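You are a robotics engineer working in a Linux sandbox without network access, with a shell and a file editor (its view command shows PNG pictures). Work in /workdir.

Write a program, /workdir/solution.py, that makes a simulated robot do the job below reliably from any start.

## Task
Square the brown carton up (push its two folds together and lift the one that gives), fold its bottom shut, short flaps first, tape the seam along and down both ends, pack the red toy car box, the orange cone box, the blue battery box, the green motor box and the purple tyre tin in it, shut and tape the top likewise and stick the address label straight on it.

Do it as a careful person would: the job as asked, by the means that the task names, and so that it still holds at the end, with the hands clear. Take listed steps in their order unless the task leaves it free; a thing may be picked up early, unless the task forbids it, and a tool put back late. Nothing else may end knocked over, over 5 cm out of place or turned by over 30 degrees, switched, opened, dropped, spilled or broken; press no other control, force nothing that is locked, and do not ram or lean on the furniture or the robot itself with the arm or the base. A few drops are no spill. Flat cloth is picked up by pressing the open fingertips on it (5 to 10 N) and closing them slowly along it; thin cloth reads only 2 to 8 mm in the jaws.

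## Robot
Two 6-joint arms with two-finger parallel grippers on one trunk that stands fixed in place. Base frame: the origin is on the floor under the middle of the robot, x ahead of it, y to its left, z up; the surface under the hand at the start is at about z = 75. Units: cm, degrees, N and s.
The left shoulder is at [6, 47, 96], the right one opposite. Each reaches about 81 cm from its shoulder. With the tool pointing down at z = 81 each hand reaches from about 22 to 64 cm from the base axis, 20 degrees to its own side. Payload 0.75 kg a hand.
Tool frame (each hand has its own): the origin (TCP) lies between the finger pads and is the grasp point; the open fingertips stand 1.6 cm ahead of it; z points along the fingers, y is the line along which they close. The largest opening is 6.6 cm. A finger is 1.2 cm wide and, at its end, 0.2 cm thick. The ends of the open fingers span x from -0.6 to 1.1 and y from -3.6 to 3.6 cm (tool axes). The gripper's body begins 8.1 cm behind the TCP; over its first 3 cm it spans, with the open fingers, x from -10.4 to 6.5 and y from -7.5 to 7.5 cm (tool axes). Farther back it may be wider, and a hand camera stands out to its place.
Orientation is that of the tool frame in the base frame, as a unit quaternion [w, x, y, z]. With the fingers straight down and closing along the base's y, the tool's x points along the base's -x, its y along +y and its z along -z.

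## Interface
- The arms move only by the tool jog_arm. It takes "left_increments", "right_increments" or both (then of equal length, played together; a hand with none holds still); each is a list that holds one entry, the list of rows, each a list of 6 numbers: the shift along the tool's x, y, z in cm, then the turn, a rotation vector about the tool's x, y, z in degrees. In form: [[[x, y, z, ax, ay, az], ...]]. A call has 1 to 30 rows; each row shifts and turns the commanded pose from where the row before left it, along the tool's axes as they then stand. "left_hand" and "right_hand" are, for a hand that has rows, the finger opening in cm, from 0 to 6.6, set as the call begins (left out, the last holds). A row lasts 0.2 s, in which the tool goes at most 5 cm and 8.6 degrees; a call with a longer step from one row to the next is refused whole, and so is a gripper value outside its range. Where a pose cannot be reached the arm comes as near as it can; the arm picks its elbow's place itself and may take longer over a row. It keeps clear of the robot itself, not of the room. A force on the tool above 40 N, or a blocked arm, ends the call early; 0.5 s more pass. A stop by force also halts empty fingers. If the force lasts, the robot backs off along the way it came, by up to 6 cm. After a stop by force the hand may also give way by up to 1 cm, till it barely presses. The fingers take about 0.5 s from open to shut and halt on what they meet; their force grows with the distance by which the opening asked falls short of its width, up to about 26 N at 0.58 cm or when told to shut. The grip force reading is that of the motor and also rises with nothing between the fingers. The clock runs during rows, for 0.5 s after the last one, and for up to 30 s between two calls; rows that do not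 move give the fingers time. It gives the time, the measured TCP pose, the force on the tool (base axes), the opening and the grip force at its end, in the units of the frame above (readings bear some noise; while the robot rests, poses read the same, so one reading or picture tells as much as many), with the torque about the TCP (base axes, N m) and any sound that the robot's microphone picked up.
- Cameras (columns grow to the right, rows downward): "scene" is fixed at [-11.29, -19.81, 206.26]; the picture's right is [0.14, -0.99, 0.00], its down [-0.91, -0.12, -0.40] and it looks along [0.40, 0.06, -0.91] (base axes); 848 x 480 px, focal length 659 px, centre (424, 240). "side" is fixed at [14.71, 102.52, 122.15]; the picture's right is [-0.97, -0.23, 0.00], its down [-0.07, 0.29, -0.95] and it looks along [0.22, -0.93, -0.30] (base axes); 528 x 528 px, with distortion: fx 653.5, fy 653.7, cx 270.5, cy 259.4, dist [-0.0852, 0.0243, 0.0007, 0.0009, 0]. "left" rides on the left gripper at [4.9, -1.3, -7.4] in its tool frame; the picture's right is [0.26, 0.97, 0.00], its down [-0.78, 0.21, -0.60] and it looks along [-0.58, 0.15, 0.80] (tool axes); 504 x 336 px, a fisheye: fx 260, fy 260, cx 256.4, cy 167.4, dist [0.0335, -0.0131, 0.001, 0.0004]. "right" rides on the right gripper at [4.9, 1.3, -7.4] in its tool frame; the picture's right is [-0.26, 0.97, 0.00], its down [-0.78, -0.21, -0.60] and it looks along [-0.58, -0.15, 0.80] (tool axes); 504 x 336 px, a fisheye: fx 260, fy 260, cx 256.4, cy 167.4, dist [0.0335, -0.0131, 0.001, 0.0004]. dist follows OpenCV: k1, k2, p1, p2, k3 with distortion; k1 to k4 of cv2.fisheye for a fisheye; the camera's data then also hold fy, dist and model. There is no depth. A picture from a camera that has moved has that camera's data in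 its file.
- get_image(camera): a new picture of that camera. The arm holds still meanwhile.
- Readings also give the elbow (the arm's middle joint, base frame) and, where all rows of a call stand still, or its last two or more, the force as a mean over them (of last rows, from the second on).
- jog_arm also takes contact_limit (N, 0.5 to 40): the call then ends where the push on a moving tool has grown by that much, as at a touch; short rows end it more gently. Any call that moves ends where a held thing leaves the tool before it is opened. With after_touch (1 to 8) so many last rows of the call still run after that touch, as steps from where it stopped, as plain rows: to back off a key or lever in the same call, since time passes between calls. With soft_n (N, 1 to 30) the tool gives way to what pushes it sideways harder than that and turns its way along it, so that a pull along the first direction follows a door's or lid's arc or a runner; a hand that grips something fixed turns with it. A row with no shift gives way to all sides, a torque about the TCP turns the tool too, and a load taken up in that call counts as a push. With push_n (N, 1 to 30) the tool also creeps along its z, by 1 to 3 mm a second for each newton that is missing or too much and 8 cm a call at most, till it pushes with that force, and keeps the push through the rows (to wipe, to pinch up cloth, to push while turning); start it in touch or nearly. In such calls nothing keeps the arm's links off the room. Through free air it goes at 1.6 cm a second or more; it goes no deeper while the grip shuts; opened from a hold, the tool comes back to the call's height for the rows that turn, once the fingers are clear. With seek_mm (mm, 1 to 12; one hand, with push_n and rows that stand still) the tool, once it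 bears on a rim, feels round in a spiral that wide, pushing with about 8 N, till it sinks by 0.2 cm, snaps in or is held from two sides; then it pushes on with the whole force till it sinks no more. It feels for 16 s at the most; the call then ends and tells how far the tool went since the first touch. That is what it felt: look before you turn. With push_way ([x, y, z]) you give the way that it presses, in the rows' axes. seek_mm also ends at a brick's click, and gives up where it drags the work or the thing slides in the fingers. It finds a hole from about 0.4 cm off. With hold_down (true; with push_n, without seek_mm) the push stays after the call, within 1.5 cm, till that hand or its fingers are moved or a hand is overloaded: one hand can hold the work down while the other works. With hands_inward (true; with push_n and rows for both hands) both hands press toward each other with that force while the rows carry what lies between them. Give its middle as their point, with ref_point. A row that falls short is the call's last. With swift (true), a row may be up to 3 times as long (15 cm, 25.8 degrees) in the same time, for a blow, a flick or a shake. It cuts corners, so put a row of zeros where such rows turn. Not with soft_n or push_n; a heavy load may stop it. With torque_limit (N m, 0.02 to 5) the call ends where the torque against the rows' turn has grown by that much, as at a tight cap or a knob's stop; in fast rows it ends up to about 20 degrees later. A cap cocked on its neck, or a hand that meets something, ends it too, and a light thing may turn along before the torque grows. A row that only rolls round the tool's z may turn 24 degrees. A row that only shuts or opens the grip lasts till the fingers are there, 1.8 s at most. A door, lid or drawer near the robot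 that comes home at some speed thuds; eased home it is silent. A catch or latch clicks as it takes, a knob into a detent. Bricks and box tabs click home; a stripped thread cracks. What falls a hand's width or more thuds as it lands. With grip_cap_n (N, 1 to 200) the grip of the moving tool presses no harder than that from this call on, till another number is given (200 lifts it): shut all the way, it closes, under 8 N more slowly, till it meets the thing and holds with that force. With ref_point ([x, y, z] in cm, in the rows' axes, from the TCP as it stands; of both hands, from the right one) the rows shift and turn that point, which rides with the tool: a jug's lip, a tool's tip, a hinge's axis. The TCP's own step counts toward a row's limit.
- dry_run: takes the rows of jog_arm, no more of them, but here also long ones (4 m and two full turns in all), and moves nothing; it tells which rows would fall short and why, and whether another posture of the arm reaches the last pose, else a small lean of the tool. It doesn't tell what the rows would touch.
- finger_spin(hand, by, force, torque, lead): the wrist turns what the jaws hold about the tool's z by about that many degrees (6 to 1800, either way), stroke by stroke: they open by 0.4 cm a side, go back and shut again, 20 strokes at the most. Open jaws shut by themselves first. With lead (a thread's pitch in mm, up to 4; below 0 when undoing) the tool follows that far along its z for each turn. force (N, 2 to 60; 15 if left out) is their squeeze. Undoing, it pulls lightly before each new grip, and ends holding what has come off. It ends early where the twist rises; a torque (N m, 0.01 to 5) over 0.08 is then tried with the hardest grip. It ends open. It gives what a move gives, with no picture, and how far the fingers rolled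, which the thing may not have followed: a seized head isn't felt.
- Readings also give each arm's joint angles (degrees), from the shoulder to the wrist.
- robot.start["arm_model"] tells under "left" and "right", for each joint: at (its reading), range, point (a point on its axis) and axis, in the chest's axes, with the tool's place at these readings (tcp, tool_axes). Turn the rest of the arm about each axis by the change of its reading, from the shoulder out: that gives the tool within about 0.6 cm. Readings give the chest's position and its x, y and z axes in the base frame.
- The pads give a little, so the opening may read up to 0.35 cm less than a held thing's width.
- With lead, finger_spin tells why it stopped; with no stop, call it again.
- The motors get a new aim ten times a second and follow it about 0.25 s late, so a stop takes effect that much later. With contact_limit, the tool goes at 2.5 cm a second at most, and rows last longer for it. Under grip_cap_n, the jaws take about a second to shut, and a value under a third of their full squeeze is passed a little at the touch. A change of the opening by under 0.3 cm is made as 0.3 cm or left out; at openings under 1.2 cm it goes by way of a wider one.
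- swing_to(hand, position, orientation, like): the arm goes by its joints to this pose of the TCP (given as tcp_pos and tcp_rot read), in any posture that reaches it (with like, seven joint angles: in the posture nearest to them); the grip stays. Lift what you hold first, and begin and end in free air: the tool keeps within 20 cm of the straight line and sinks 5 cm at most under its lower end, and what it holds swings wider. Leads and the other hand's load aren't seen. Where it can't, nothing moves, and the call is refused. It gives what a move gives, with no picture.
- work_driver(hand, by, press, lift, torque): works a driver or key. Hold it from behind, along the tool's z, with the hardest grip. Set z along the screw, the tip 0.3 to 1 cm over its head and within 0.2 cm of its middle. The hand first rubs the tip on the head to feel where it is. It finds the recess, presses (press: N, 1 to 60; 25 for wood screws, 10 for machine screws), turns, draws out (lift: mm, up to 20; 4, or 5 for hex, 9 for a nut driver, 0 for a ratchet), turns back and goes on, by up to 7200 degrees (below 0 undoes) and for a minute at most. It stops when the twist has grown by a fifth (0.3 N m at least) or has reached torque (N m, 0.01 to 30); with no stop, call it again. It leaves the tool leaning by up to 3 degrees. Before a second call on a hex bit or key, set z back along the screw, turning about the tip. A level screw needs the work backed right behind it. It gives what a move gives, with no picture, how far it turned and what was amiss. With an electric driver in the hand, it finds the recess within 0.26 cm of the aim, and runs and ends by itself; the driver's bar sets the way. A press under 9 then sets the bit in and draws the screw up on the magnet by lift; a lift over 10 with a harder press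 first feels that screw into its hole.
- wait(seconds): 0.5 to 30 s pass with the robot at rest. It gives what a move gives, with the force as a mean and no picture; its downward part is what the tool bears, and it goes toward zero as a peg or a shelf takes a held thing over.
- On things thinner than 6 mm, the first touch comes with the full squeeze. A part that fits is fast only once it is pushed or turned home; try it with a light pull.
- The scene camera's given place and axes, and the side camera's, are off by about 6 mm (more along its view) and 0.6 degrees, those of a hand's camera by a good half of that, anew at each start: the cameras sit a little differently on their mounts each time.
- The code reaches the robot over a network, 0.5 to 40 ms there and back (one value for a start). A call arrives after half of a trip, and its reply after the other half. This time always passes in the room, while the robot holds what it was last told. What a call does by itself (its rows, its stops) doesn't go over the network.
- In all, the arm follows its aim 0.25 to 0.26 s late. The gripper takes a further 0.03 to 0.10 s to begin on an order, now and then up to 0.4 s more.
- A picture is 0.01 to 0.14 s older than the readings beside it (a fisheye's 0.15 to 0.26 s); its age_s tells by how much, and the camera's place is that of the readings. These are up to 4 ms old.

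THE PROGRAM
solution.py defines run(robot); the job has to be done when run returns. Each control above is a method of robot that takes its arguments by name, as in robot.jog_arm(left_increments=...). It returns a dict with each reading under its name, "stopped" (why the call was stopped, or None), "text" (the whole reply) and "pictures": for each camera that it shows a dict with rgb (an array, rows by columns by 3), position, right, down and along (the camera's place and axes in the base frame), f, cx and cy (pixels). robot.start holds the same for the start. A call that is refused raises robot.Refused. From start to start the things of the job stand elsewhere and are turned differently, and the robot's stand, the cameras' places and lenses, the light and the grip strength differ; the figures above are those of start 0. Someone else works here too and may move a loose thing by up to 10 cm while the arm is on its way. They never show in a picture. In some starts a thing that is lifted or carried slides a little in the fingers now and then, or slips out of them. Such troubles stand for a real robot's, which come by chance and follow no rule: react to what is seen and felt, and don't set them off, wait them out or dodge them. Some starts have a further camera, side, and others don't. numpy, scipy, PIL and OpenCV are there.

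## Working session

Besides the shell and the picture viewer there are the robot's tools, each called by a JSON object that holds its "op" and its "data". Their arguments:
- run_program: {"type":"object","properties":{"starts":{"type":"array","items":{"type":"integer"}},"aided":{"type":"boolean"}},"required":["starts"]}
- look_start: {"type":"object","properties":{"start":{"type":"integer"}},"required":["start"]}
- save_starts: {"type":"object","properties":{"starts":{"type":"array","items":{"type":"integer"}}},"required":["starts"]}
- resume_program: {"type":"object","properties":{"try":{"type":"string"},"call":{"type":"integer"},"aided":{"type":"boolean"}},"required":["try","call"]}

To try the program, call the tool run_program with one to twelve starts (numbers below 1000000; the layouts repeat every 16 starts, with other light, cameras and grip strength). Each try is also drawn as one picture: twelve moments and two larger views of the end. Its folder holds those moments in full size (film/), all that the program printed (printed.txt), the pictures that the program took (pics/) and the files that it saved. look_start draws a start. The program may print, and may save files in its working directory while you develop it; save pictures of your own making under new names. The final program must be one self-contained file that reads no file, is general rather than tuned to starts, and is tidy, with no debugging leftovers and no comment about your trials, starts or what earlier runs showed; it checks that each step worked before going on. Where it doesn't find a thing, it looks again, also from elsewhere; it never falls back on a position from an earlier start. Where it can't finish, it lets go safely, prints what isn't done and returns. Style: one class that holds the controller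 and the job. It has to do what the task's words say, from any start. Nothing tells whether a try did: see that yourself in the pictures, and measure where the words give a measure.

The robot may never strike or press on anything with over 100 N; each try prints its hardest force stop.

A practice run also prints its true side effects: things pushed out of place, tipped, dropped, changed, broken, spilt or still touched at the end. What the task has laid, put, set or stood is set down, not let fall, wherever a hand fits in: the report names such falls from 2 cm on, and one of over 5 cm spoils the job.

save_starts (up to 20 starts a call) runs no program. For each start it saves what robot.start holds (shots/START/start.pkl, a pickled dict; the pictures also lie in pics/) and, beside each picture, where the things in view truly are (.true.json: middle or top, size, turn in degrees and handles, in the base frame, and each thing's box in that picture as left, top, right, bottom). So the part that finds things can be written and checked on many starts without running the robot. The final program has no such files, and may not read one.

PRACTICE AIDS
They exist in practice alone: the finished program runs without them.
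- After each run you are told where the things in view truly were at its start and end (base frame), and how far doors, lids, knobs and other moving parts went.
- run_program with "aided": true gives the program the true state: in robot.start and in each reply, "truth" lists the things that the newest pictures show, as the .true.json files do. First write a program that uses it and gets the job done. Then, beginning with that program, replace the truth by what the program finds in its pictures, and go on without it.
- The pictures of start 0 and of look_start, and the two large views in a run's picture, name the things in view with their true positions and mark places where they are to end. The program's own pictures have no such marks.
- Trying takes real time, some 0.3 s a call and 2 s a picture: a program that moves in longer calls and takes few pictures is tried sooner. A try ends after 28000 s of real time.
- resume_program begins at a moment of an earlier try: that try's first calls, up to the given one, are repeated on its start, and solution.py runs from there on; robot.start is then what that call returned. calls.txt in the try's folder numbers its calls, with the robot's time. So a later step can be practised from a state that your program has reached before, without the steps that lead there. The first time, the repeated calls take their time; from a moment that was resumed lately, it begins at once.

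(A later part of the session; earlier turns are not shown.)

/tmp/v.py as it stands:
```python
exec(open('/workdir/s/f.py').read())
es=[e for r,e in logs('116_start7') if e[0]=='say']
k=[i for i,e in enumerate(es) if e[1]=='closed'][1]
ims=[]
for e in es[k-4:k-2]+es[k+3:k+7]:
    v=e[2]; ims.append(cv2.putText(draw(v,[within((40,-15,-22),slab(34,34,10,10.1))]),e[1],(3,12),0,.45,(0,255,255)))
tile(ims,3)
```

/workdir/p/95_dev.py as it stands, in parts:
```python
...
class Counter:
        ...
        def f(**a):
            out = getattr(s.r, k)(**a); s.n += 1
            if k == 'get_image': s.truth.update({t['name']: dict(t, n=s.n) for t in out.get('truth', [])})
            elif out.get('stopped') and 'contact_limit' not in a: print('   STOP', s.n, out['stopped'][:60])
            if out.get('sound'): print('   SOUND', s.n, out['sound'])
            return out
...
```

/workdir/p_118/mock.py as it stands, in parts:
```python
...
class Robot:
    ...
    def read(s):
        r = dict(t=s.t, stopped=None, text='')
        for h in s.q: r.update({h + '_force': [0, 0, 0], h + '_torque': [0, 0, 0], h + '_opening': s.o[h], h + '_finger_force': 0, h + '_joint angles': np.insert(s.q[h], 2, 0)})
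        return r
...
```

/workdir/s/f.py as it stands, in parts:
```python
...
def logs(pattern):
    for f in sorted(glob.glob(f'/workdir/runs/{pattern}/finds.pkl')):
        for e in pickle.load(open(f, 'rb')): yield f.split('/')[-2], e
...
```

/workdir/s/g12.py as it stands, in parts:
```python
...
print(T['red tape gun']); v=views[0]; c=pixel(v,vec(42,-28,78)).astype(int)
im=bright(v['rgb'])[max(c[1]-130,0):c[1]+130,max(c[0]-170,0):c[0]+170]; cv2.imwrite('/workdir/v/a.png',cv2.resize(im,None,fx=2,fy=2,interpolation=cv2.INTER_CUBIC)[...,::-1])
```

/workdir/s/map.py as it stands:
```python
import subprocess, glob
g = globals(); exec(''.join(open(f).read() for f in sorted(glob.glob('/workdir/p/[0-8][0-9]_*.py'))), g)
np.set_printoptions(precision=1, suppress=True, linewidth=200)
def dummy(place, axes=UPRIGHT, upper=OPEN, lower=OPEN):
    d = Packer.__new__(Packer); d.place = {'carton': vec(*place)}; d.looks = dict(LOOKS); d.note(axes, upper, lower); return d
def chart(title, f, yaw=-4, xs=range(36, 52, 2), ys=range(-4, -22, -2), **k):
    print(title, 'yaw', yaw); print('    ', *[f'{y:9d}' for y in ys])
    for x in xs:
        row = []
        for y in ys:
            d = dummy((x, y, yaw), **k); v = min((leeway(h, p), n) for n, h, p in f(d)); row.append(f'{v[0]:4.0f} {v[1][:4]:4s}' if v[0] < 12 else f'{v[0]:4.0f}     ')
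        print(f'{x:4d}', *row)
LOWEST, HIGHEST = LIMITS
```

View /workdir/runs/118_start172/film.png

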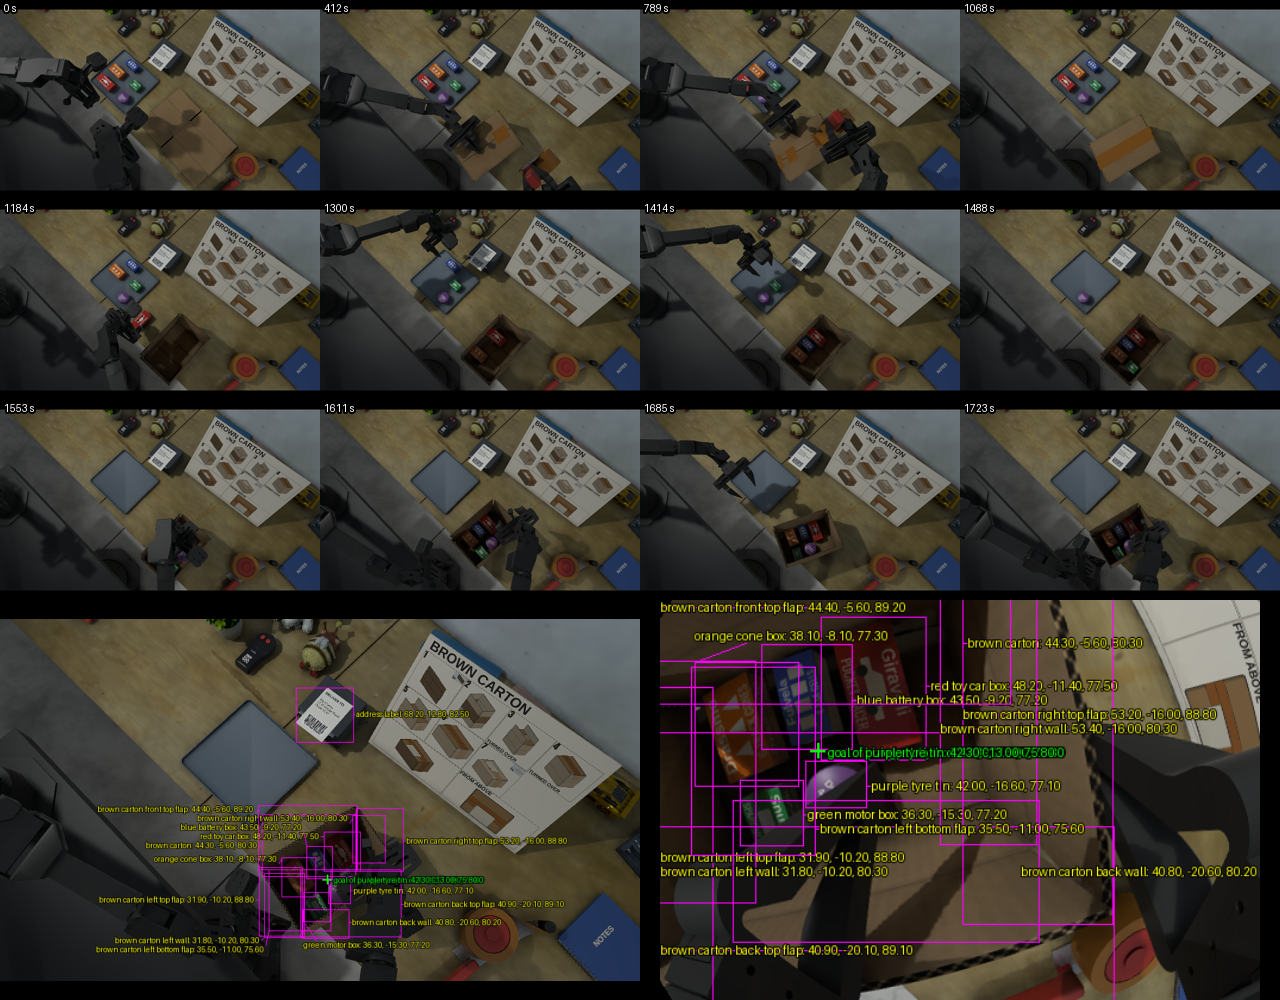

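```bash
cd /workdir; for d in runs/118_* runs/116_*; do echo -n "$(basename $d): "; awk '/== 2 /{print "  B:", prev} /found carton/{prev=$0} /== 10 /{t=1} t&&/found carton/{last=$0} t&&/short flaps|STOP/{print "  T:", last; t=0}' $d/log.txt | sed -E 's/#[0-9]+ found carton \[[^]]*\] [0-9.]+ C\[[^]]*\]//; s/ (bb|fb|lb|rb)=90//g; s/t90//' | tr '\n' ' '; echo; done; s/l 118_start172 14 36; s/l 118_start162 14 36
```

```text
118_start160:   B:   175.0  fb=-3   T:   -5.0 t89 bb=89 bt=-1 ft=-1 
118_start161:   B:   175.0  fb=-3   T:   -5.0 t89 bb=88 bt=-1 ft=-1 
118_start162:   B:   175.0  bt=-2 fb=-3 ft=1   T:   -5.0  bt=2 ft=-1 
118_start164:   B:   175.0  fb=-3   T:   -5.0  ft=-1 
118_start165:   B:   175.0  fb=-4   T:   -5.0 t89 bb=89 ft=-1 
118_start166:   B:   175.0  fb=-3   T:   -5.0  ft=-1 
118_start168:   B:   175.0  fb=-3   T:   -5.0  ft=-1 
118_start169:   B:   175.0  fb=-4 ft=1   T:   -5.0 t89 bb=88 bt=-1 ft=-1 
118_start171:   B:   174.0  fb=-3   T:   -6.0  ft=-1 
118_start172:   B:   175.0  fb=-4 ft=1   T:   -5.0  bt=8 ft=-1 lt=-1 
118_start173:   B:   175.0  fb=-3   T:   -6.0  ft=-1 
118_start175:   B:   175.0  fb=-3 
116_start10:   B:   176.0  fb=-3 ft=1   T:   -5.0 t89 bb=89 ft=-1 
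116_start11:   B:   174.0  fb=-3   T:   -6.0 t89 bb=89 ft=-1 
116_start13:   B:   174.0  fb=-3 
116_start14:   B:   174.0  fb=-3   T:   -5.0  ft=-1 
116_start3:   B:   175.0  fb=-3   T:   -5.0  bt=-1 ft=-1 
116_start5:   B:   175.0  fb=-3 
116_start7:   B:   174.0  fb=-4 ft=1   T:   -6.0 t88 bb=88 ft=-1 
116_start8:   B:   174.0  fb=-3   T:   -5.0 t87 bb=87 bt=-1 ft=-1 
 #83 confirm 0.65 20.908142 
 #85 taken 0.28 
 #87 carried 0.25 
 #95 guises [43.9 -12.1 -7.6 1574.3] [42.1 -11.6 -15.5 820.8] 
 #95 found carton [43.9 -12.1 -7.8] 0.0 C[45.5,-4.9,87.6] 175.0 fb=-4 ft=1
 #95 square [43.6 -12.1 -4.8 82.8] 1607.5488 0.97151357 
== 2 standing it up #95 t=195
 #97 confirm 0.53 4.3900604 r[0.1 0 0.5] 
 #98 pinned r[0.2 -0.4 -0.2] 
 #99 near l[-0.6 -0.7 1.7] 
 #100 short flaps l[-0.5 -0.5 1.5] r[0.5 -0.6 0.3] 
 #101 found carton [44.2 -11.7 -9.] 0.7 C[46.0,-4.4,87.6] 171.0 fb=-2 lb=83 rb=65
 #102 far down l[-0.5 -0.4 1.4] r[0.3 -0.2 0.4] 
 #103 wedge l[-0.5 -0.4 1.2] r[0.8 -0.6 1.] 
 #104 wedged r[0.8 -0.6 1.] 
 #105 found carton [43.3 -12.3 -12.] 1.1 C[45.4,-5.1,87.9] 167.0 fb=-2 lb=109 rb=76
 #108 left 40 l[0.4 0.3 0.3] r[0.7 -0.8 0.9] 
 #109 closed wedge l[0.5 0.2 0.3] r[0 -0.2 0.7] 
 #110 out l[0.6 0.1 0.3] 
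 #111 left 85 l[0 -0.5 5.1] C[44.4,-8.8,87.8] 168.0 t93 bb=-2 fb=28 lb=108 rb=79 
While folding its bottom shut: the left flap is jammed
 AT RuntimeError fold_shut:1167 crease:1113 require:18
 #126 found carton [42.7 -14.2 -11.2] 1.9 C[44.4,-6.8,87.6] 170.0 bb=-1 bt=11 fb=12 lb=105
 #95 found tape gun [45.3 -37.2 6.2] 0.1 
 #95 found carton [42.1 -7.2 -1.8] 1.7 C[42.0,0.4,75.2] -92.0 t0 lw=2
 #103 found tape gun [45.4 -37.2 6.1] 0.1 
 #103 found carton [42.2 -9. -0.5] 1.8 C[41.9,-1.1,75.2] -90.0 t0 lw=2
 #117 at folds {'left': 0.5,'right': 0.05} 2.9 35.06 r[0.3 0. 0.4] 
 #122 found tape gun [45.3 -37.1 6.2] 0.1 
 #122 found carton [42.2 -8.8 -0.8] 0.2 C[41.9,-0.9,75.2] -91.0 t0 lw=2
 #134 at folds {'left': 1.21,'right': 0.04} 1.36 36.53 r[0.5 -0.6 0.2] 
 #136 pushed -2.37 l[0.1 0.2 0.4] r[0.6 -1.8 0.1] 
 #138 arc l[0.3 0.7 -0.2] r[0.9 -0.3 1.6] 
 #140 held 
 #143 flap r[0.8 -0.4 -0.2] 
 #152 found carton [43.7 -1.8 -7.8] 2.5 C[43.5,-0.5,75.3] -98.0 t1 lb=38 lw=84 rw=84
 #152 square [43.8 -1.7 -7.8 84.] 1801.6184 0.987598 
== 1 squaring the carton up #152 t=276
 #155 confirm 0.72 14.494446 r[0.2 0.2 0.4] 
 #157 taken 0.26 
 #159 carried 0.26 r[0.1 0.2 0.5] 
 #167 guises [39.9 -12. -5.9 1651.4] [41.7 -11.6 -17.4 944.3] 
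 #167 found carton [39.9 -12. -5.8] 0.0 C[41.1,-4.1,87.6] 175.0 bt=-2 fb=-3 ft=1
 #167 square [39.7 -12. -5.8 81.4] 1683.7903 0.969658 
== 2 standing it up #167 t=307
 #170 confirm 1.92 10.963974 l[-0.2 0.2 0.4] r[0. -0.3 0.6] 
```

```bash
cd /workdir; s/l 118_start172 36 66; echo; s/l 118_start162 36 80; cat s/f.py
```

```text
 #126 found carton [42.7 -14.2 -11.2] 1.9 C[44.4,-6.8,87.6] 170.0 bb=-1 bt=11 fb=12 lb=105
 #126 square [42.6 -14.2 -9.8 87.2] 1590.1685 0.9236069 
 #128 confirm 1.29 12.039459 r[0 -0.1 0.5] 
 #129 pinned r[0.3 -0.7 -0.2] 
 #130 near l[-0.2 -0.3 0.9] r[-0.1 -0.4 -0.3] 
 #131 short flaps l[-0.2 -0.2 0.8] r[-0.2 -0.4 -0.9] 
 #132 found carton [41.9 -15. -11.1] 1.1 C[44.2,-6.5,87.6] 169.0 bb=-2 bt=10 fb=11 lb=94 rb=86
 #133 far down l[-0.3 -0.1 0.6] r[0.2 -0.3 -0.5] 
 #134 wedge l[-0.2 0. 0.6] r[0.8 -0.7 0.7] 
 #135 wedged r[0.7 -0.6 0.6] 
 #136 found carton [41.2 -15.9 -14.9] 1.1 C[43.6,-7.5,87.8] 164.0 t91 bb=-2 bt=13 fb=11 lb=109 rb=88
 #139 left 40 l[0.2 0.5 -1.9] r[0.5 -0.6 0.7] 
 #140 closed wedge l[0. 0.3 -1.8] r[0. -0.1 0.6] 
 #141 out l[-0.2 0.1 -1.8] 
 #142 left 85 r[0 -0.1 -0.4] C[42.7,-8.5,87.8] 166.0 t92 bt=20 fb=86 rb=89 
 #151 found carton [40.5 -14.9 -11.9] 1.3 C[42.4,-7.6,87.6] 169.0 bt=11 fb=40 rb=83
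 #151 square [40.5 -14.9 -10.6 87.4] 1629.7687 0.9467236 l[-0.4 0.2 -0.] 
 #153 confirm 0.04 0.023803711 
 #155 right 85 l[-0.4 0.3 0.1] 
 #162 found carton [40.5 -14.5 -11.7] 0.4 C[41.9,-7.3,87.6] 170.0 bb=39 bt=11 fb=32 rb=87
 #162 square [40.4 -14.5 -10.6 88.2] 1592.947 0.9625272 
== 3 folding its bottom shut #162 t=351
 #165 confirm 0.1 0.3347473 
 #166 closed l[-0.2 0 -0.5] r[-0.1 -0.1 -0.4] C[41.9,-7.1,87.6] 169.0 bt=10 fb=88 
 #169 held 
 #173 found tape gun [57.3 -44.1 -9.6] 0.0 
 #179 lifted 2.2 l[-0.4 -0.1 -1.] r[0 -0.1 -0.5] 
 #182 found carton [40.1 -15.1 -11.2] 0.6 C[41.8,-7.9,87.6] 170.0 t91 fb=89
 #187 pressed [-0.8 -0.8 25.7] [1.7 1.8 2.] -0.22 2.17 l[-0.4 0 -1.1] r[0.4 0.5 0.7] C[41.7,-8.4,87.6] 170.0 t91 roller[5.1 -0.6 1.8] lean [17.8 -1.3] swing 34.5 off[-1.1
 #189 rolled [-5.1 -3.8 -4.5] -0.4 2.17 l[-0.4 0 -1.1] r[0.8 0 -0.4] 
 #191 tape 0.78 0.84 l[-0.4 0 -1.1] r[-0.8 0.3 -0.7] 

 #170 confirm 1.92 10.963974 l[-0.2 0.2 0.4] r[0. -0.3 0.6] 
 #171 pinned r[0.1 -0.2 -0.4] 
 #172 near l[-0.7 -0.6 1.8] r[0.1 -0.2 -0.4] 
 #173 short flaps l[-0.5 -0.4 1.6] r[0.5 -0.4 -0.1] 
 #174 found carton [42. -11.8 -7.5] 2.4 C[41.6,-3.7,87.6] 173.0 fb=-1 lb=87 rb=75
 #175 far down l[-0.5 -0.3 1.5] r[-0.1 -0.1 -0.4] 
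 #176 wedge l[-0.5 -0.3 1.5] 
 #177 wedged 
 #178 found carton [41.2 -11.9 -8.2] 0.9 C[41.5,-3.9,87.6] 172.0 bb=-2 fb=-1 lb=119 rb=76
 #181 left 40 l[0.2 0. 0.7] r[0.2 -0.4 -0.2] 
 #182 closed wedge l[0.2 -0.1 0.7] 
 #183 out l[0.2 -0.1 0.6] r[0.1 0.1 -0.5] 
 #184 left 85 l[0.6 0 5.7] r[0 0. -0.4] C[41.3,-7.4,87.6] 173.0 t91 bb=-4 fb=29 lb=119 rb=78 rt=-2 
While folding its bottom shut: the left flap is jammed
 AT RuntimeError fold_shut:1167 crease:1113 require:18
 #199 found carton [39.4 -14.3 -8.3] 3.0 C[40.5,-6.1,87.6] 173.0 bb=-1 bt=6 fb=13
 #199 square [39.3 -14.2 -7.9 87.3] 1713.1543 0.9442492 r[0.2 -0.2 0.7] 
 #201 confirm 1.58 11.686249 l[0.2 0.1 0.6] 
 #202 pinned r[0.4 -0.5 0.1] 
 #203 near l[-0.3 -0.2 0.5] 
 #204 short flaps l[-0.3 -0.1 0.4] r[0.1 -0.3 -0.7] 
 #205 found carton [39.5 -14.3 -11.4] 0.2 C[39.9,-5.8,87.6] 172.0 fb=12 lb=94 rb=98 rt=-1
 #206 far down l[-0.3 -0.1 0.5] r[0.1 -0.2 -0.4] 
 #207 wedge l[-0.3 -0.1 0.5] r[0.8 -0.4 0.7] 
 #208 wedged r[0.7 -0.4 0.7] 
 #209 found carton [38.6 -14.9 -12.9] 1.1 C[39.8,-6.5,87.7] 169.0 bt=9 fb=12 lb=111 rb=85 rt=-1
 #212 left 40 l[0.2 0.4 -1.4] r[0.6 -0.5 0.7] 
 #213 closed wedge l[0.2 0.3 -1.5] r[0.1 -0.1 0.5] 
 #214 out l[0.2 0.1 -1.6] 
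 #215 left 85 l[0.3 0.4 -0.9] C[39.5,-7.6,87.8] 169.0 t91 rt=-1 
 #224 found carton [37.8 -15.9 -8.9] 1.3 C[39.0,-7.9,87.6] 172.0 bt=8 fb=43
 #224 square [37.7 -15.8 -8.3 87.] 1701.2828 0.9659903 
 #226 confirm 0.08 0.76898193 
 #228 right 85 
 #235 found carton [37.7 -15.6 -8.9] 0.2 C[38.8,-7.8,87.6] 172.0 bb=40 bt=8 fb=37
 #235 square [37.6 -15.6 -8.6 88.5] 1667.0447 0.9773358 
== 3 folding its bottom shut #235 t=464
 #238 confirm 0.08 1.1390381 
 #239 closed r[-0.2 -0.2 -0.4] C[38.8,-7.5,87.6] 172.0 bt=6 fb=88 
 #242 held l[0 0.2 -0.4] 
 #246 found tape gun [45.5 -37.1 6.3] 0.2 
 #252 lifted 2.21 l[0 0.1 -0.4] 
 #255 found carton [37.6 -15.4 -8.6] 0.2 C[38.8,-7.6,87.6] 172.0 fb=88
 #260 pressed [-0.5 0.7 25.8] [0.4 0.2 1.] -0.17 2.18 l[-0.1 0.2 -0.7] r[0.3 0.1 0.5] C[38.6,-9.2,87.5] 172.0 t91 roller[4.6 -0.8 1.8] lean [16.5 -3.9] swing 32.7 off[-0.
 #262 rolled [-7.5 -1.1 1.8] 0.04 2.18 l[-0.1 0.2 -0.7] r[0.1 0.7 0.3] 
import pickle, time
exec(open('/workdir/s/map.py').read())
exec(open('/workdir/s/v.py').read().split("def bright")[1].join(["def bright", ""]).split("TOP =")[0])
def logs(pattern):
    for f in sorted(glob.glob(f'/workdir/runs/{pattern}/finds.pkl')):
        for e in pickle.load(open(f, 'rb')): yield f.split('/')[-2], e
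def ready(views, gains):
    for v in views: v['tint'] = tint(v['rgb'], gains[v['name']])
    return views
def draw(seen, solids, colour=None, pad=25):
    im = bright(seen['rgb']) if colour is None else np.dstack([((likeness(seen, colour) + 1) * 127).astype('uint8')] * 3)
    P = pixel(seen, np.vstack(solids)); lo = np.maximum(P.min(0) - pad, 0).astype(int); hi = np.minimum(P.max(0) + pad, im.shape[1::-1]).astype(int)
    k = 330 / max(hi - lo); im = cv2.resize(np.ascontiguousarray(im[lo[1]:hi[1], lo[0]:hi[0]]), None, fx=k, fy=k, interpolation=cv2.INTER_CUBIC)
    for s in solids:
        if len(s) == 4: s = np.vstack([np.linspace(s[i], s[j], 8) for i, j in ((0, 1), (1, 3), (3, 2), (2, 0))]); p = pixel(seen, s)
        else: p = cv2.convexHull(pixel(seen, s).astype('float32'))[:, 0]
        cv2.polylines(im, [np.round(((p - lo + .5) * k - .5) * 8).astype('int32')], True, (0, 255, 255), 1, cv2.LINE_AA, 3)
    return im
```

```bash
cd /workdir; for d in runs/118_* runs/116_*; do echo -n "$(basename $d | sed s/start//): "; awk '/== 2 /{t=1} t&&/ square /&&!s{s=1} t&&/short flaps/{getline; a=$0} t&&/ wedge l/{w=$0} t&&/wedged/{getline; b=$0} t&&/left 40/{c=$0} t&&/left 85/{print a, "|", w, "|", b, "|", c, "|", $0; exit}' $d/log.txt | sed -E 's/#[0-9]+ found carton \[[^]]*\] [0-9.]+ C\[[^]]*\]//g; s/#[0-9]+//g; s/C\[[^]]*\]//; s/ (bb|fb|lt|rt|bt|ft|lw|rw)=-?[0-9] / /g; s/t90//g; s/ +/ /g; s/\[ /[/g; s/left (40|85) (l\[[^]]*\]) r\[[^]]*\]/\1 \2/g; s/wedge l\[[^]]*\]//' | cut -c1-200; done; grep -h -B1 "== 2" runs/118_*/log.txt | grep square | cut -c1-60
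```

```text
118_160:  173.0 lb=92 lw=87 rb=84 rw=87 | closed  r[-0.1 -0.1 0.2] | 170.0 fb=-1 lb=111 lw=87 rb=91 rw=87 | 40 l[-0.1 -0.2 -0.6] | 85 l[-0.1 -0.1 -1. ] 170.0 fb=90 lb=90 rb=90 rw=87 
118_161:  173.0 lb=94 lw=87 rb=92 rw=87 | closed  r[-0.1 -0.1 -0.1] | 173.0 fb=-1 lb=114 lw=87 rb=96 rw=87 | 40 l[0.2 -0. -0.4] | 85 l[-0. 0.1 -0.6] 173.0 fb=88 lb=90 rb=89 rw=87 
118_162:  173.0 lb=87 lw=87 rb=75 rw=87 | closed  r[-0.2 -0. -0.2] | 172.0 fb=-1 lb=119 lw=88 rb=76 rw=88 | 40 l[0.2 0. 0.7] | 85 l[0.6 -0. 5.7] 173.0 t91 fb=29 lb=119 lw=87 rb=78 rw=87 
118_164:  171.0 lb=91 lw=87 rb=104 rw=87 | closed  r[-0.1 -0.1 -0.3] | 170.0 lb=111 lw=88 rb=106 rw=88 | 40 l[0. -0. -0.] | 85 l[0.1 0.2 -0.7] 170.0 fb=89 lb=90 rb=90 rw=87 
118_165:  171.0 lb=94 lw=87 rb=85 rw=87 | closed  r[0.5 -0.5 0.7] | 169.0 fb=-1 lb=107 lw=88 rb=89 rw=88 | 40 l[0. -0.1 -0.6] | 85 l[0.1 -0.1 -0.7] 169.0 fb=86 lb=90 rb=89 rw=87 
118_166:  172.0 lb=94 lw=87 rb=101 rw=87 | closed  r[-0.3 0.1 -0.3] | 169.0 lb=112 lw=88 rb=104 rw=88 | 40 l[0.1 0.1 -0.4] | 85 l[-0. 0.1 -0.5] 169.0 fb=86 lb=90 rb=89 rw=87 
118_168:  172.0 lb=89 lw=87 rb=96 rw=87 | closed  r[0.1 -0.3 0.7] | 171.0 fb=-1 lb=106 lw=88 rb=96 rw=88 | 40 l[0.1 0.2 -0.2] | 85 l[0.1 0.3 -0.9] 170.0 fb=89 lb=90 rb=90 rw=87 
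118_169:  168.0 lb=93 lw=87 rb=85 rw=87 | closed  r[-0. -0.1 -0. ] | 165.0 lb=115 lw=87 rb=92 rw=87 | 40 l[-0.1 -0.1 -0.6] | 85 l[-0. 0. -0.7] 165.0 fb=88 lb=90 rb=89 rw=87 
118_171:  170.0 lb=91 lw=87 rb=108 rw=87 | closed  r[-0.3 -0.1 -0.4] | 168.0 lb=107 lw=89 rb=108 rw=89 | 40 l[0.1 -0.1 0.4] | 85 l[-0. 0.1 -0.4] 167.0 fb=90 lb=90 rb=90 rw=87 
118_172:  171.0 lb=83 lw=87 rb=65 rw=87 | closed  r[-0. -0.2 0.7] | 167.0 lb=109 lw=87 rb=76 rw=87 | 40 l[0.4 0.3 0.3] | 85 l[-0. -0.5 5.1] 168.0 t93 fb=28 lb=108 lw=87 rb=79 rw=87 
118_173:  171.0 fb=-1 lb=92 lw=87 rb=98 rw=87 | closed  r[0.4 -0.3 0.7] | 171.0 fb=-1 lb=106 lw=87 rb=96 rw=87 | 40 l[0.3 0. -0.2] | 85 l[-0.1 -0.1 -0.6] 170.0 fb=87 lb=90 rb=89 rw=87 
118_175:  170.0 lb=93 lw=87 rb=97 rw=87 | closed  r[-0.1 -0.3 -0.2] | 169.0 lb=115 lw=87 rb=100 rw=87 | 40 l[0.1 -0.2 -0.3] | 85 l[-0.1 0. -0.9] 169.0 fb=90 lb=90 rb=90 rw=87 
116_10:  172.0 lb=91 lw=87 rb=81 rw=87 |  r[0.3 -0.1 0.1] 169.0 lb=113 lw=87 rb=91 rw=87 | 40 l[-0.1 -0.1 -0.5] C[41.4, -4.1, 87.6] 169.0 fb=41 lb=113 lw=87 rb=92 rw=87 | 40 l[-0.1 -0.1 -0.5] C[41.4, -4.1, 87
116_11:  171.0 lb=91 lw=87 rb=106 rw=87 |  r[0.1 -0.3 -0.2] 170.0 lb=108 lw=88 rb=107 rw=88 | 40 l[-0. -0.2 0.2] C[39.9, -4.9, 87.6] 170.0 fb=42 lb=106 lw=88 rb=107 rw=88 | 40 l[-0. -0.2 0.2] C[39.9, -4.9, 87
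116_13:  171.0 fb=-1 lb=92 lw=87 rb=83 rw=87 |  r[1. -0.5 0.7] 170.0 bt=-2 lb=108 lw=88 rb=86 rw=88 | 40 l[-0.1 -0.1 -0.4] C[43.2, -4.7, 87.6] 170.0 bt=-1 fb=40 lb=108 lw=88 rb=86 rw=88 | 40 l[-0.1 -0.1 -0.4]
116_14:  171.0 fb=-1 lb=93 lw=87 rb=90 rw=87 |  r[0.8 -0.5 0.8] 170.0 bt=1 lb=107 lw=88 rb=91 rw=88 | 40 l[0. -0.1 -0.6] C[42.7, -4.8, 87.6] 170.0 fb=41 lb=106 lw=87 rb=91 rw=87 | 40 l[0. -0.1 -0.6] C[42.7, -
116_3:  173.0 lb=90 lw=87 rb=81 rw=87 |  r[0.3 -0.3 0.2] 169.0 lb=112 lw=87 rb=90 rw=87 | 40 l[-0.3 -0.1 -0.6] C[41.8, -4.9, 87.6] 169.0 fb=41 lb=112 lw=87 rb=90 rw=87 | 40 l[-0.3 -0.1 -0.6] C[41.8, -4.9, 87
116_5:  172.0 lb=90 lw=87 rb=95 rw=87 |  r[0.2 -0.3 -0. ] 171.0 fb=-1 lb=111 lw=87 rb=100 rw=87 | 40 l[-0.1 -0.1 -0.6] C[42.4, -4.1, 87.6] 171.0 fb=41 lb=111 lw=87 rb=100 rw=87 | 40 l[-0.1 -0.1 -0.6] C[42.4,
116_7:  172.0 lb=93 lw=87 rb=87 rw=87 |  r[0.5 -0.4 0.1] 170.0 fb=-1 lb=112 lw=87 rb=92 rw=87 | 40 l[-0.2 -0.1 -0.7] C[42.7, -4.5, 87.6] 170.0 fb=41 lb=112 lw=87 rb=92 rw=87 | 40 l[-0.2 -0.1 -0.7] C[42.7, -4
116_8:  170.0 lb=90 lw=87 rb=86 rw=87 |  r[0.7 -0.5 0.7] 168.0 lb=107 lw=88 rb=89 rw=88 | 40 l[-0.2 0.2 -0.4] C[40.1, -3.7, 87.6] 168.0 fb=37 lb=107 lw=88 rb=89 rw=88 | 40 l[-0.2 0.2 -0.4] C[40.1, -3.7, 87.6
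 #100 square [ 41.5 -16.2  -4.6  83.5] 1670.0798 0.9731016 l
 #95 square [ 40.9 -11.9  -5.2  84.4] 1727.2273 0.97417206 l
 #167 square [ 39.7 -12.   -5.8  81.4] 1683.7903 0.969658 l[
 #95 square [ 40.6 -12.1  -5.4  83.8] 1770.6467 0.97888815 l
 #95 square [ 41.1 -12.3  -5.4  81.5] 1639.7902 0.9653437 l[
 #94 square [ 41.1 -12.1  -5.5  84. ] 1872.043 0.9768445 l[ 
 #95 square [ 39.2 -12.1  -5.4  82.5] 1736.0703 0.9752958 l[
 #94 square [ 41.3 -12.   -4.7  78.9] 1611.9172 0.9753666 l[
 #87 square [ 38.3 -12.   -5.   83.5] 1691.0632 0.980996 l[ 
 #95 square [ 43.6 -12.1  -4.8  82.8] 1607.5488 0.97151357 l
 #94 square [ 41.2 -12.2  -4.7  82.8] 1704.685 0.98397905 l[
 #100 square [ 41.1 -15.4  -6.   84.3] 1426.3628 0.94504637 
```

```bash
cd /workdir; cat p/40_tape.py; grep -c While runs/118_*/log.txt | sed 's/runs.118_start//; s/.log.txt//' | tr '\n' ' '; grep -h While runs/118_*/log.txt | cut -c1-110 | sort | uniq -c | sort -rn
```

```text
    # ------------------------------------------------------------ the tape gun

    def on_gun(self, place, angle=0):
        """The right hand's pose on the handle of the gun at this place, with the gun tipped up on its roller."""
        pivot = vec(11.6, GUN_GRASP[1], 0)
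        return within(place, pivot + turn(Y, angle) @ (GUN_GRASP - pivot)), turn(Z, place[2]) @ DOWN

    def aloft(self, direction):
        """The right hand's pose beside the carton in which the gun can be turned round, with its head in this direction."""
        return vec(np.clip(self.place['table'][0] + 19, 40, 50), -49, 102), turn(Z, direction) @ DOWN

    def note_gun(self, roller):
        """Takes the gun to be held, swung down between the pads, with its roller at this point of the tool."""
        axes = DOWN.T @ turn(Y, SWING)
        self.contact['right'] = roller
        self.load['right'] = roller + (np.vstack([block(s.min(0), s.max(0), 3) for s in BULK['tape gun']]) - ROLLER) @ axes.T
        self.weight['right'] = [(roller + axes @ (GUN_MIDDLE - ROLLER), 3.6 * Z)]

    def find_gun(self):
        target = np.clip(spot(self.place['tape gun'])[0], (42, -52, TABLE), (58, -25, TABLE))
        self.travel(right=self.viewpoint('right', target - 8 * X, pointing(45, 70), 30), right_hand=5)
        require(self.find('tape gun', [self.look('scene'), self.look('right')]), 'the tape gun does not lie where it should')
        return self.place['tape gun']

    def take_gun(self, place):
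        """Grips the handle lightly and lifts it, so that the gun swings down between the pads; then grips hard."""
        self.gun_astray = True
        if self.gun_home is None:
            self.gun_home = place
        self.travel(right=shifted(self.on_gun(place), 5 * Z), right_hand=5)
        self.move(right=self.on_gun(place), step=1.5)
        self.grip('right', 0, rows=7, touching=['right'], grip_cap_n=9)
        require(1.7 < self.opening('right') < 2.9, 'the handle is not between the fingers')
        del self.place['tape gun']
        self.held['right'] = 'tape gun', self.return_gun
        self.move(right=[pushing(self.on_gun(place, angle), 2 * Z) for angle in range(5, 41, 5)], step=1)
        self.grip('right', 0, touching=['right'], grip_cap_n=200)
        self.note_gun(DOWN.T @ turn(Y, SWING) @ (ROLLER - GUN_GRASP))
        self.move(right=shifted(self.on_gun(place, SWING), 5 * Z), step=1)
        self.say('lifted', self.opening('right'))
        self.travel(right=self.aloft(0))

    def return_gun(self):
        """Sets the gun down where it was taken from, its roller first."""
        self.travel(right=self.aloft(0))
        self.move(right=shifted(self.on_gun(self.gun_home, SWING), 6 * Z))
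        self.move(right=self.on_gun(self.gun_home, SWING), step=1)
        self.weight['right'], self.load['right'], self.contact['right'] = [], np.zeros((0, 3)), TIP
        self.move(right=[self.on_gun(self.gun_home, angle) for angle in np.linspace(SWING, 0, 8)], step=1, touching=['right'])
        self.say('laid')
        self.grip('right', 5)
        del self.held['right']
        self.place['tape gun'] = self.gun_home
        self.move(right=shifted(self.on_gun(self.gun_home), 8 * Z), step=2)

    def gun_view(self, name):
        """A picture in which neither the other things of the job count, nor what is grey or was amber all along."""
        seen = self.look(name)
        others = [within(self.place[thing], np.vstack(self.looks[thing][1])) for thing in self.place.keys() & LOOKS.keys() - {'tape gun'}]
        seen['clear'] *= unhidden(seen, others) * (seen['tint'][1] > 0.17) * (self.no_amber if name == 'scene' else True)
        return seen

    def sight_fallen_gun(self):
        """The gun's place, pitch and roll, wherever and whichever way it lies."""
        self.park()
        views = [self.gun_view('scene')]
        for target in ((30, -50), (35, -20), (40, -72), (58, -45), None):
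            if (rough := lie_of_gun(views, vec(42, -40, 0), (28, 45))) is not None:
                break
            require(target, 'the tape gun is not to be seen')
            self.travel(right=self.vantage('right', vec(*target, TABLE), Z, 42), right_hand=6.6)
            views = [self.gun_view('right')]
        self.place['tape gun'] = rough[:3]
        for toward in ((-0.5, -0.5, 1), (0.5, 0.2, 1)):
            self.travel(right=self.vantage('right', gun_solids(rough)[1].mean(0), unit(toward), 38), right_hand=6.6)
            views.append(self.gun_view('right'))
        at = lie_of_gun(views, rough, 10)
        self.say('fallen', rough, at, self.gun_lies(), cams=())
        self.keep('fallen', rough if at is None else at, [{k: v for k, v in p.items() if k != 'tint'} for p in views], self.gains, dict(self.robot.truth))
        require(at is not None, 'the tape gun does not show clearly')
        return np.r_[at[:2], wrapped(at[2:])]

    def hang_and_lay(self, at):
        """Lifts the gun by its butt till it hangs over the free table, and lays it down on its plate."""
        def arc(foot, slide, direction, angles, length, lean, roll):
            return [(foot + min(index / 6, 1) * slide + turn(Z, direction) @ turn(Y, angle) @ vec(-length, 0, 3.2),
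                     pointing(direction, 90 - lean * angle, roll)) for index, angle in enumerate(angles)]

        def ease(poses):
            return min(15, *(min(leeway('right', pose), 3 * (pose[0][0] - 20)) for pose in poses))

        middle, axes = gun_pose(at)
        foot = middle + axes @ vec(-16.6, -3, 2.9) - turn(Z, at[2]) @ turn(Y, at[3]) @ vec(-28.2, 0, 2.9)
        slide = (np.clip(foot, (self.place['table'][0] + 10, -55, 0), (50, -36, 0)) - foot) * (1, 1, 0)
        plans = [(max((arc(foot, slide, at[2], np.linspace(at[3], 90, 10), length, lean, roll + 180 * (axes[2, 2] < 0))
                       for lean in (0, 0.45)), key=ease),
                  arc(within(place, (11.6, -3, 0)), 0, place[2], range(90, -1, -10), length, 0.45, roll), place)
                 for length in (28.2, 24) for roll in (0, 180) for place in self.gun_home + np.outer((0, 30, -30), Z)]
        rise, fall, place = max(plans, key=lambda plan: ease(plan[0] + plan[1]))
        self.travel(right=shifted(rise[0], 9 * Z), right_hand=5.5)
        self.move(right=rise[0], step=1.5)
        self.grip('right', 0, rows=7, touching=['right'], grip_cap_n=14)
        self.say('butt', self.opening('right'))
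        require(1.7 < self.opening('right') < 3.6, 'the handle is not between the fingers')
        self.move(right=[pushing(pose, 3 * Z) for pose in rise + [shifted(rise[-1], 3 * Z)]], step=1.5)
        self.say('hanging', self.opening('right'))
        require(self.opening('right') > 1.7, 'the tape gun has slipped')
        turning = self.route('right', shifted(fall[0], 3 * Z))
        line = np.linspace(self.aim['right'][0], turning[-1][0], len(turning))
        self.move(right=[pushing((point, pose[1]), 3 * Z) for point, pose in zip(line, turning)], step=2)
        self.say('turned', self.opening('right'))
        self.move(right=fall, step=1.5, touching=['right'])
        self.grip('right', 5)
        self.move(right=shifted(fall[-1], 8 * Z), step=2)
        self.place['tape gun'] = place

    def right_gun(self):
        """Sees to it that the gun, which may have fallen, lies on its plate where the hand can take it."""
        for _ in range(5):
            at = self.sight_fallen_gun()
            self.place['tape gun'] = at[:3]
            middle, axes = gun_pose(at)
            handy = all(pose[0][0] > 24 and leeway('right', pose) > 6 for pose in (self.on_gun(at), self.on_gun(at, 55)))
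            if abs(axes[2, 1]) > 0.7:       # on its edge: a stroke up the roll's side tips it over
                stroke = [tip_at(middle + side * axes[:, 2] + up * Z, DOWN) for side, up in ((9, 9), (7.5, -1.5), (0, 5.5), (0, 10))]
                self.travel(right=stroke[0], right_hand=0)
                self.move(right=stroke, step=1)
            elif handy and axes[2, 2] > 0.97:
                return
            else:
                self.hang_and_lay(at)
        raise RuntimeError('the tape gun does not lie flat')

    def tidy_gun(self):
        """Makes sure that the gun lies where it was taken from."""
        def at_home():
            place = self.find_gun()
            return apart(place, self.gun_home) < 3 and abs(place[2] - self.gun_home[2]) < 15

        if not at_home():
            self.take_gun(self.place['tape gun'])
            self.return_gun()
            require(at_home(), 'the tape gun is not back in its place')
        self.gun_astray = False

    # ------------------------------------------------------------ taping

    def rolling(self, along, high, lean, across=0.0, roll=0):
        """The right hand's pose with the gun's roller at this point of the carton, and its handle leaning toward the robot."""
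        axes = self.body()[1] @ turn(X, -roll) @ turn(Y, -lean) @ np.column_stack([-Z, X, -Y]) @ turn(Y, -SWING) @ DOWN
        return self.at(along, across, high) - axes @ self.contact['right'], axes

    def hold_down(self, along, across, force):
        """Presses with the left hand on another spot of the upper end."""
        self.move(left=[shifted(self.aim['left'], up * Z) for up in (0, 2)]
                  + [self.holding(along, across, high, push, 33) for high, push in ((2, 0), (0, 0), (0, force))], step=1)

    def roll(self, poses, way, force, outset=0):
        """Rolls tape on through these poses, pressing along a way of the carton."""
        way = self.body()[1] @ way
        poses = [pushing(pose, outset * way) for pose in poses]
        push = {'push_n': force, 'push_way': (way @ poses[0][1]).tolist(), 'touching': ['right'], 'step': 0.6}
        self.move(right=poses[0], step=0.7, touching=['right'])
        self.move(right=[poses[0]] * 12, **push)
        self.say('pressed', vec(*self.last['left_force']), vec(*self.last['right_force']), self.last['right_torque'][1], self.opening('right'))
        for pose in poses[1:]:
            self.move(right=pose, **push)
            self.say('rolled', vec(*self.last['right_force']), self.last['right_torque'][1], self.opening('right'))
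        self.aim['right'] = self.pose('right')
        self.rebase('right')

    def tack(self, aside):
        """Rolls tape over the seam's far part, with other aims if none shows there; gives the aim that laid it.

        The gun leans so that the push and the roller's drag together do not twist it in the jaws.
        """
        for aim in aside + vec(0, -1.3, 1.3):
            self.move(right=[self.rolling(6, TOP + 3.5, 15), self.rolling(5, TOP + 2, 18, aim)])
            self.roll([self.rolling(along, TOP - 0.5, 18, aim) for along in (5, 11.8)], -Z, 3)
            self.move(right=[self.rolling(11.8, TOP + 3, 18, aim), self.rolling(6, TOP + 3.5, 15, -15)], step=1.5)
            if self.shows_tape(self.look('scene'), (8, 0, 0.7), Z, 3):
                return aim
        return aside

    def tape_seam(self, aside):
        """Now that the far part's tape holds the flaps, the left hand makes way for the rest to be rolled on."""
        self.hold_down(0, 5, 15)
        self.move(right=[self.rolling(6, TOP + 3.5, 15), self.rolling(7, TOP + 2, 2, aside)])
        self.roll([self.rolling(along, TOP - 0.5, 2, aside) for along in (7, -11.6)], -Z, 3)
        self.move(right=self.rolling(-11.6, TOP + 3, 2, aside), step=1)
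        self.move(right=self.rolling(8, TOP + 3, 15, -2), step=2)
        self.hold_down(1, 0, 20)

    def tape_far_wall(self, aside):
        """Rolls tape down and up the far wall. The hand reaches ever farther past it, so that the gun gives in the jaws."""
        lean = max(range(0, 21, 4), key=lambda lean: min(leeway('right', self.rolling(WALL + 2, 0, lean)), 15))
        self.move(right=[self.rolling(WALL + 2, TOP + 2, 20), self.rolling(WALL + 2, 0.5, lean, aside)], step=1.5)
        for depth, high in ((1.3, 0.5), (2.4, -4.8), (3.5, 0.5)):
            self.move(right=pushing(self.rolling(WALL - depth, high, lean - 2.5 * depth + 2, aside + 0.15 * depth), -3 * X), step=0.5)
            self.say('rolled', vec(*self.last['right_force']), self.last['right_torque'][1], self.opening('right'))
        self.move(right=[self.rolling(WALL + 1.5, TOP + 0.5, lean, aside), self.rolling(WALL, TOP + 4, 20, aside)], step=1)

    def tape_near_wall(self, aside):
        """Turns the gun round and rolls tape down the near wall, in two strokes since the gun may sag in the jaws.

        The gun lies nearly level, so that the push does not twist it, and is rolled a little to clear the platform.
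        """
        def pose(out, high, across=aside + 0.4):
            return self.rolling(-WALL - out, high, 75, across, 13)

        self.travel(right=self.aloft(-60))
        self.travel(right=self.aloft(130))
        self.travel(right=pose(3, TOP + 4, -8))
        for start, end in ((-0.4, -4.3), (1.2, -1.5)):
            self.move(right=[pose(2.5, 3), pose(2.5, start)], step=1.5)
            self.roll([pose(0, start), pose(0, end)], X, 6.5, 5)
            self.move(right=pose(3, end + 2), step=1.5)
        self.move(right=[pose(4, TOP + 4), pose(3, TOP + 4, -8)], step=1.5)
        self.travel(right=self.aloft(130))

    def tape(self, faces, aside):
        """Tapes these faces while the left hand holds the carton, aiming so far to the left of the seam."""
        if self.upper == SHUT and SEAM not in faces:
            self.travel(left=self.holding(1, 0, 3, dip=33), left_hand=0)
            self.hold_down(1, 0, 20)
        else:
            self.hold_shut()
        self.take_gun(self.find_gun())
        self.travel(right=self.aloft(-60))
        self.find('carton', [self.look('scene')], 4)
        if faces != [NEAR]:
            way_in = [self.rolling(6, TOP + 3.5, 15, across) for across in (-20, -12, 0)]
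            self.travel(right=way_in[0])
            self.move(right=way_in)
            if SEAM in faces:
                aside = self.tack(aside)
                self.tape_seam(aside)
            if FAR in faces:
                self.tape_far_wall(aside)
            self.move(right=way_in[0], step=2)
        if NEAR in faces:
            self.tape_near_wall(aside)
        self.move(left=[self.holding(1, across, high, dip=33) for across, high in ((0, 0), (3, 4), (6, 9))], step=1)
        self.return_gun()

    def shows_tape(self, seen, middle, out, length):
        """Whether the picture shows tape on both sides of the seam's line, over a length of a face about this point."""
        axes = self.body()[1] @ np.column_stack([np.cross(Y, out), Y, out])
        plane = grid(self.at(*middle), axes, (length / 2, 6.5), 4)
        colours = cv2.blur(sample(seen, plane).astype('float32') * self.gains[seen['name']], (5, 3)) + 2
        redness = np.log(colours[..., 0] / colours[..., 2])
        lanes = np.minimum(redness[18:26].max(0), redness[27:35].max(0)) - np.percentile(np.r_[redness[:10], redness[-10:]], 70)
        self.say('tape', lanes.min(), np.median(lanes), cams=())
        self.keep('tape', sample(seen, grid(self.at(*middle), axes, (length / 2 + 3, 9), 8)), lanes)
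        return lanes.min() > 0.2

    def bare_faces(self):
        """Looks at the seam and at both end walls; gives those that lack tape."""
        if self.upper != SHUT:
            return [SEAM, NEAR, FAR]
        bare = [] if self.shows_tape(self.look('scene'), (0, 0, 0.7), Z, 19) else [SEAM]
        self.park('left')
        for end in (FAR, NEAR):
            middle = (11.5 * end, 0, -2.65)
            self.travel(right=self.vantage('right', self.at(*middle), self.body()[1] @ unit((end, -0.5, 0.6 - 0.2 * end)), 26))
            if not self.shows_tape(self.look('right'), middle, end * X, 4.5):
                bare.append(end)
        return bare

    def seal(self):
        """Tapes the upper end shut, and goes over what is still bare with another aim."""
        for aside in (0.4, -0.6, 1.4, None):
            if not (faces := self.bare_faces()):
                return self.tidy_gun()
            require(aside is not None, 'some of the tape is missing')
            self.tape(faces, aside)
            self.find_carton()
160:0 161:0 162:3 164:1 165:0 166:2 168:0 169:0 171:2 172:6 173:0 175:3       3 While folding its top shut: the carton has been moved
      2 While taping its bottom: the tape gun has slipped
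      2 While packing the blue box: the blue box is not between the fingers
      2 While folding its bottom shut: the left flap is jammed
      1 While taping its top: an arm was stopped on its way (stopped in row 15 (right hand): the force on the tool pas
      1 While taping its bottom: some of the tape is missing
      1 While packing the red box: the red box is not between the fingers
      1 While packing the purple tin: the purple tin is not between the fingers
      1 While packing the green box: the green box is not between the fingers
      1 While folding its top shut: an arm was stopped on its way (stopped in row 19 (right hand): the arm was blocked
      1 While folding its top shut: an arm was stopped on its way (stopped in row 17 (right hand): the force on the to
      1 While folding its top shut: an arm was stopped on its way (stopped in row 16 (right hand): the force on the to
```

```bash
cd /workdir; for d in runs/118_*; do echo -n "$(basename $d | sed s/118_start//): "; grep -E " tape [-0-9]|^== (4|12) |^While tap" $d/log.txt | awk '/^==/{printf "| "} /^While/{printf "X "} / tape [-0-9]/{printf "%s ", $3}'; echo; done; grep -n -B14 -A3 "While taping its top" runs/118_start166/log.txt | sed -E 's/ (bb|fb|lb|rb|lt|rt|bt|ft)=90//g; s/  +/ /g' | cut -c1-200
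```

```text
160: 0.71 0.75 0.63 -0.02 0.74 0.62 0.0 0.74 0.63 0.96 | 0.71 0.74 0.78 -0.02 0.75 0.75 -0.03 0.74 0.76 0.91 | 
161: 0.78 0.74 0.56 -0.01 0.76 0.51 -0.01 0.76 0.53 0.84 | 0.77 0.76 0.61 0.68 | 
162: 0.66 -0.0 0.46 0.01 X -0.0 0.48 0.0 0.71 0.72 0.48 1.07 | 0.71 0.72 0.43 -0.03 0.72 0.42 0.47 | 
164: 0.68 0.71 0.48 -0.02 0.7 0.48 0.77 | 0.68 0.71 0.61 -0.03 0.7 0.62 -0.03 0.7 0.61 0.64 | 
165: 0.79 0.59 0.64 -0.01 0.6 0.62 0.01 0.6 0.62 0.9 | 0.78 0.59 0.78 -0.01 0.59 0.76 0.83 | 
166: 0.53 0.58 0.48 -0.02 0.56 0.44 -0.01 0.58 0.43 0.74 | -0.0 0.56 X 0.57 0.44 -0.02 0.56 0.41 0.55 | 
168: 0.63 0.68 0.42 0.9 | 0.61 0.66 0.44 0.42 | 
169: 0.76 0.72 0.46 -0.01 0.71 0.47 -0.01 0.73 0.47 0.75 | 0.75 0.7 0.61 0.7 | 
171: 0.67 0.71 0.44 -0.02 0.7 0.44 -0.01 X 0.7 0.41 1.08 | 0.67 0.71 0.45 0.97 | 
172: 0.78 -0.0 0.44 -0.01 0.61 -0.0 0.49 -0.01 0.84 0.76 0.46 -0.01 X 0.77 0.48 -0.01 0.75 0.45 0.73 | 
173: 0.73 0.75 0.46 0.77 | 0.73 0.72 0.48 0.71 | 
175: 0.81 0.66 0.5 0.85 | 
215- #752 tape -0.0 0.0 l[-0.1 0.1 -0.3] r[-0.3 0.2 -0.6] 
216- #755 pressed [-0.6 1. 28.5] [ 0.1 -1.1 2.2] 0.08 2.18 l[-0.2 0. -0.3] r[0.2 0.2 1.1] C[42.4, -4.8, 80.2] -14.0 t90 lw=89 roller[5.1 0.3 2.2] lean [18.3 -3.7] swing 32.6 off[ 0.4 -0.1 0.9]
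217- #757 rolled [-5.9 -2.7 -3.1] -0.2 2.18 l[-0.2 0. -0.3] r[ 0.6 -0.1 0.3] 
218- #759 tape 0.56 0.57 l[-0.2 0. -0.3] r[-0.5 0.1 -0.7] 
219- #763 pressed [-0.8 0.1 20.8] [-2. -1. 1.7] 0.16 2.18 l[-0. 0.1 -0.3] r[-0.1 0.6 0.8] C[42.4, -4.8, 80.2] -14.0 t90 lw=89 rw=89 roller[6.3 0.8 2.2] lean [-0.6 -2.9] swing 32.8 off[ 0.7 -0.4 0.9]
220- #766 rolled [ 6.5 6. -3. ] 0.21 2.18 l[-0. 0.1 -0.3] r[-0.2 0. -0.4] 
221- #771 rolled [15.6 2.5 -2.5] -0.76 2.21 l[-0.3 0. -0.3] r[ 0.6 -0.6 -0.5] 
222- #772 rolled [ 5.3 -1. -0.5] -0.84 2.31 l[-0.3 0. -0.4] r[ 0.8 -0.6 -0.1] 
223- #773 rolled [ 5.5 0.8 -9.7] -1.13 2.41 l[-0.3 0. -0.4] r[ 0.8 -0.9 -0.7] 
224- #781 pressed [-0.4 0.1 26.7] [-8.5 6.6 -7.8] 0.8 2.21 l[-0.4 -0. -0.3] r[-0.5 0.4 -0.1] C[42.4, -4.8, 80.2] -14.0 t90 rw=89 roller[-12.7 2.2 -2.9] lean [70.4 -2.2] swing 38.5 off[ 1. -1.5 2.9]
225- #783 rolled [-6.9 -1.1 2.8] 0.85 2.24 l[-0.4 -0. -0.3] r[-0.2 0.5 0.7] 
226- #787 pressed [-0.6 0.7 27.1] [-8.9 7. -6.2] 0.83 2.24 l[-0.4 -0. -0.3] r[-0.4 -0.1 -0.1] C[42.4, -4.8, 80.2] -14.0 t90 roller[-12.6 2.6 -1.4] lean [69.9 -0.4] swing 40.8 off[ 1.6 -1.6 3.5]
227- #789 rolled [-6.6 1.9 -0.1] 1.1 2.24 l[-0.4 -0. -0.3] r[-0.2 0. 0.1] 
228- STOP 797 stopped in row 15 (right hand): the force on the tool passed
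229:While taping its top: an arm was stopped on its way (stopped in row 15 (right hand): the force on the tool passed its limit at 41 N (the readings are from after the stop); the commanded pose is no
230- AT RuntimeError seal:1479 tape:1447 return_gun:1252 move:595 require:18
231- #805 laid l[ 0. 0.2 -0.4] r[ 1.2 -0. 1.9] 
232- #816 fallen [ 50.1 -43.9 -8.2 -0.2 0.8] [ 50. -44.2 -8.3 -0. -0. ] G[46.2, -44.9, 77.9] -8.0 t0 h[[36.7, -45.3, 77.9]] l[-0.1 0.1 0.2] r[-0. 0.1 0.3] 
```

```bash
cd /workdir; cat > s/g20.py <<'E'
import sys
exec(open('/workdir/s/f.py').read())
rows=[]
import collections
R=collections.defaultdict(list)
for run,e in logs(sys.argv[1]):
    if e[0]=='tape': R[run].append(e)
for run,es in R.items():
    # last three full checks = final state of the top
    ims=[]
    full=[e for e in es]
    for e in full[-3:]:
        im=np.clip(e[1].astype('float32')*(150/np.percentile(e[1],80)),0,255).astype('uint8')
        im=cv2.resize(im,None,fx=0.8,fy=0.8)
        ims.append(im)
    row=np.hstack(ims); cv2.putText(row,run[-3:],(2,12),0,0.45,(255,255,0),1); rows.append(row)
w=max(r.shape[1] for r in rows); rows=[np.pad(r,((0,3),(0,w-r.shape[1]+4),(0,0))) for r in rows]
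while len(rows)%3: rows.append(rows[0]*0)
out=np.vstack([np.hstack(rows[i:i+3]) for i in range(0,len(rows),3)])
cv2.imwrite('/workdir/v/a.png',out[...,::-1])
E
python s/g20.py '118_*'
```

```text
(no output)
```

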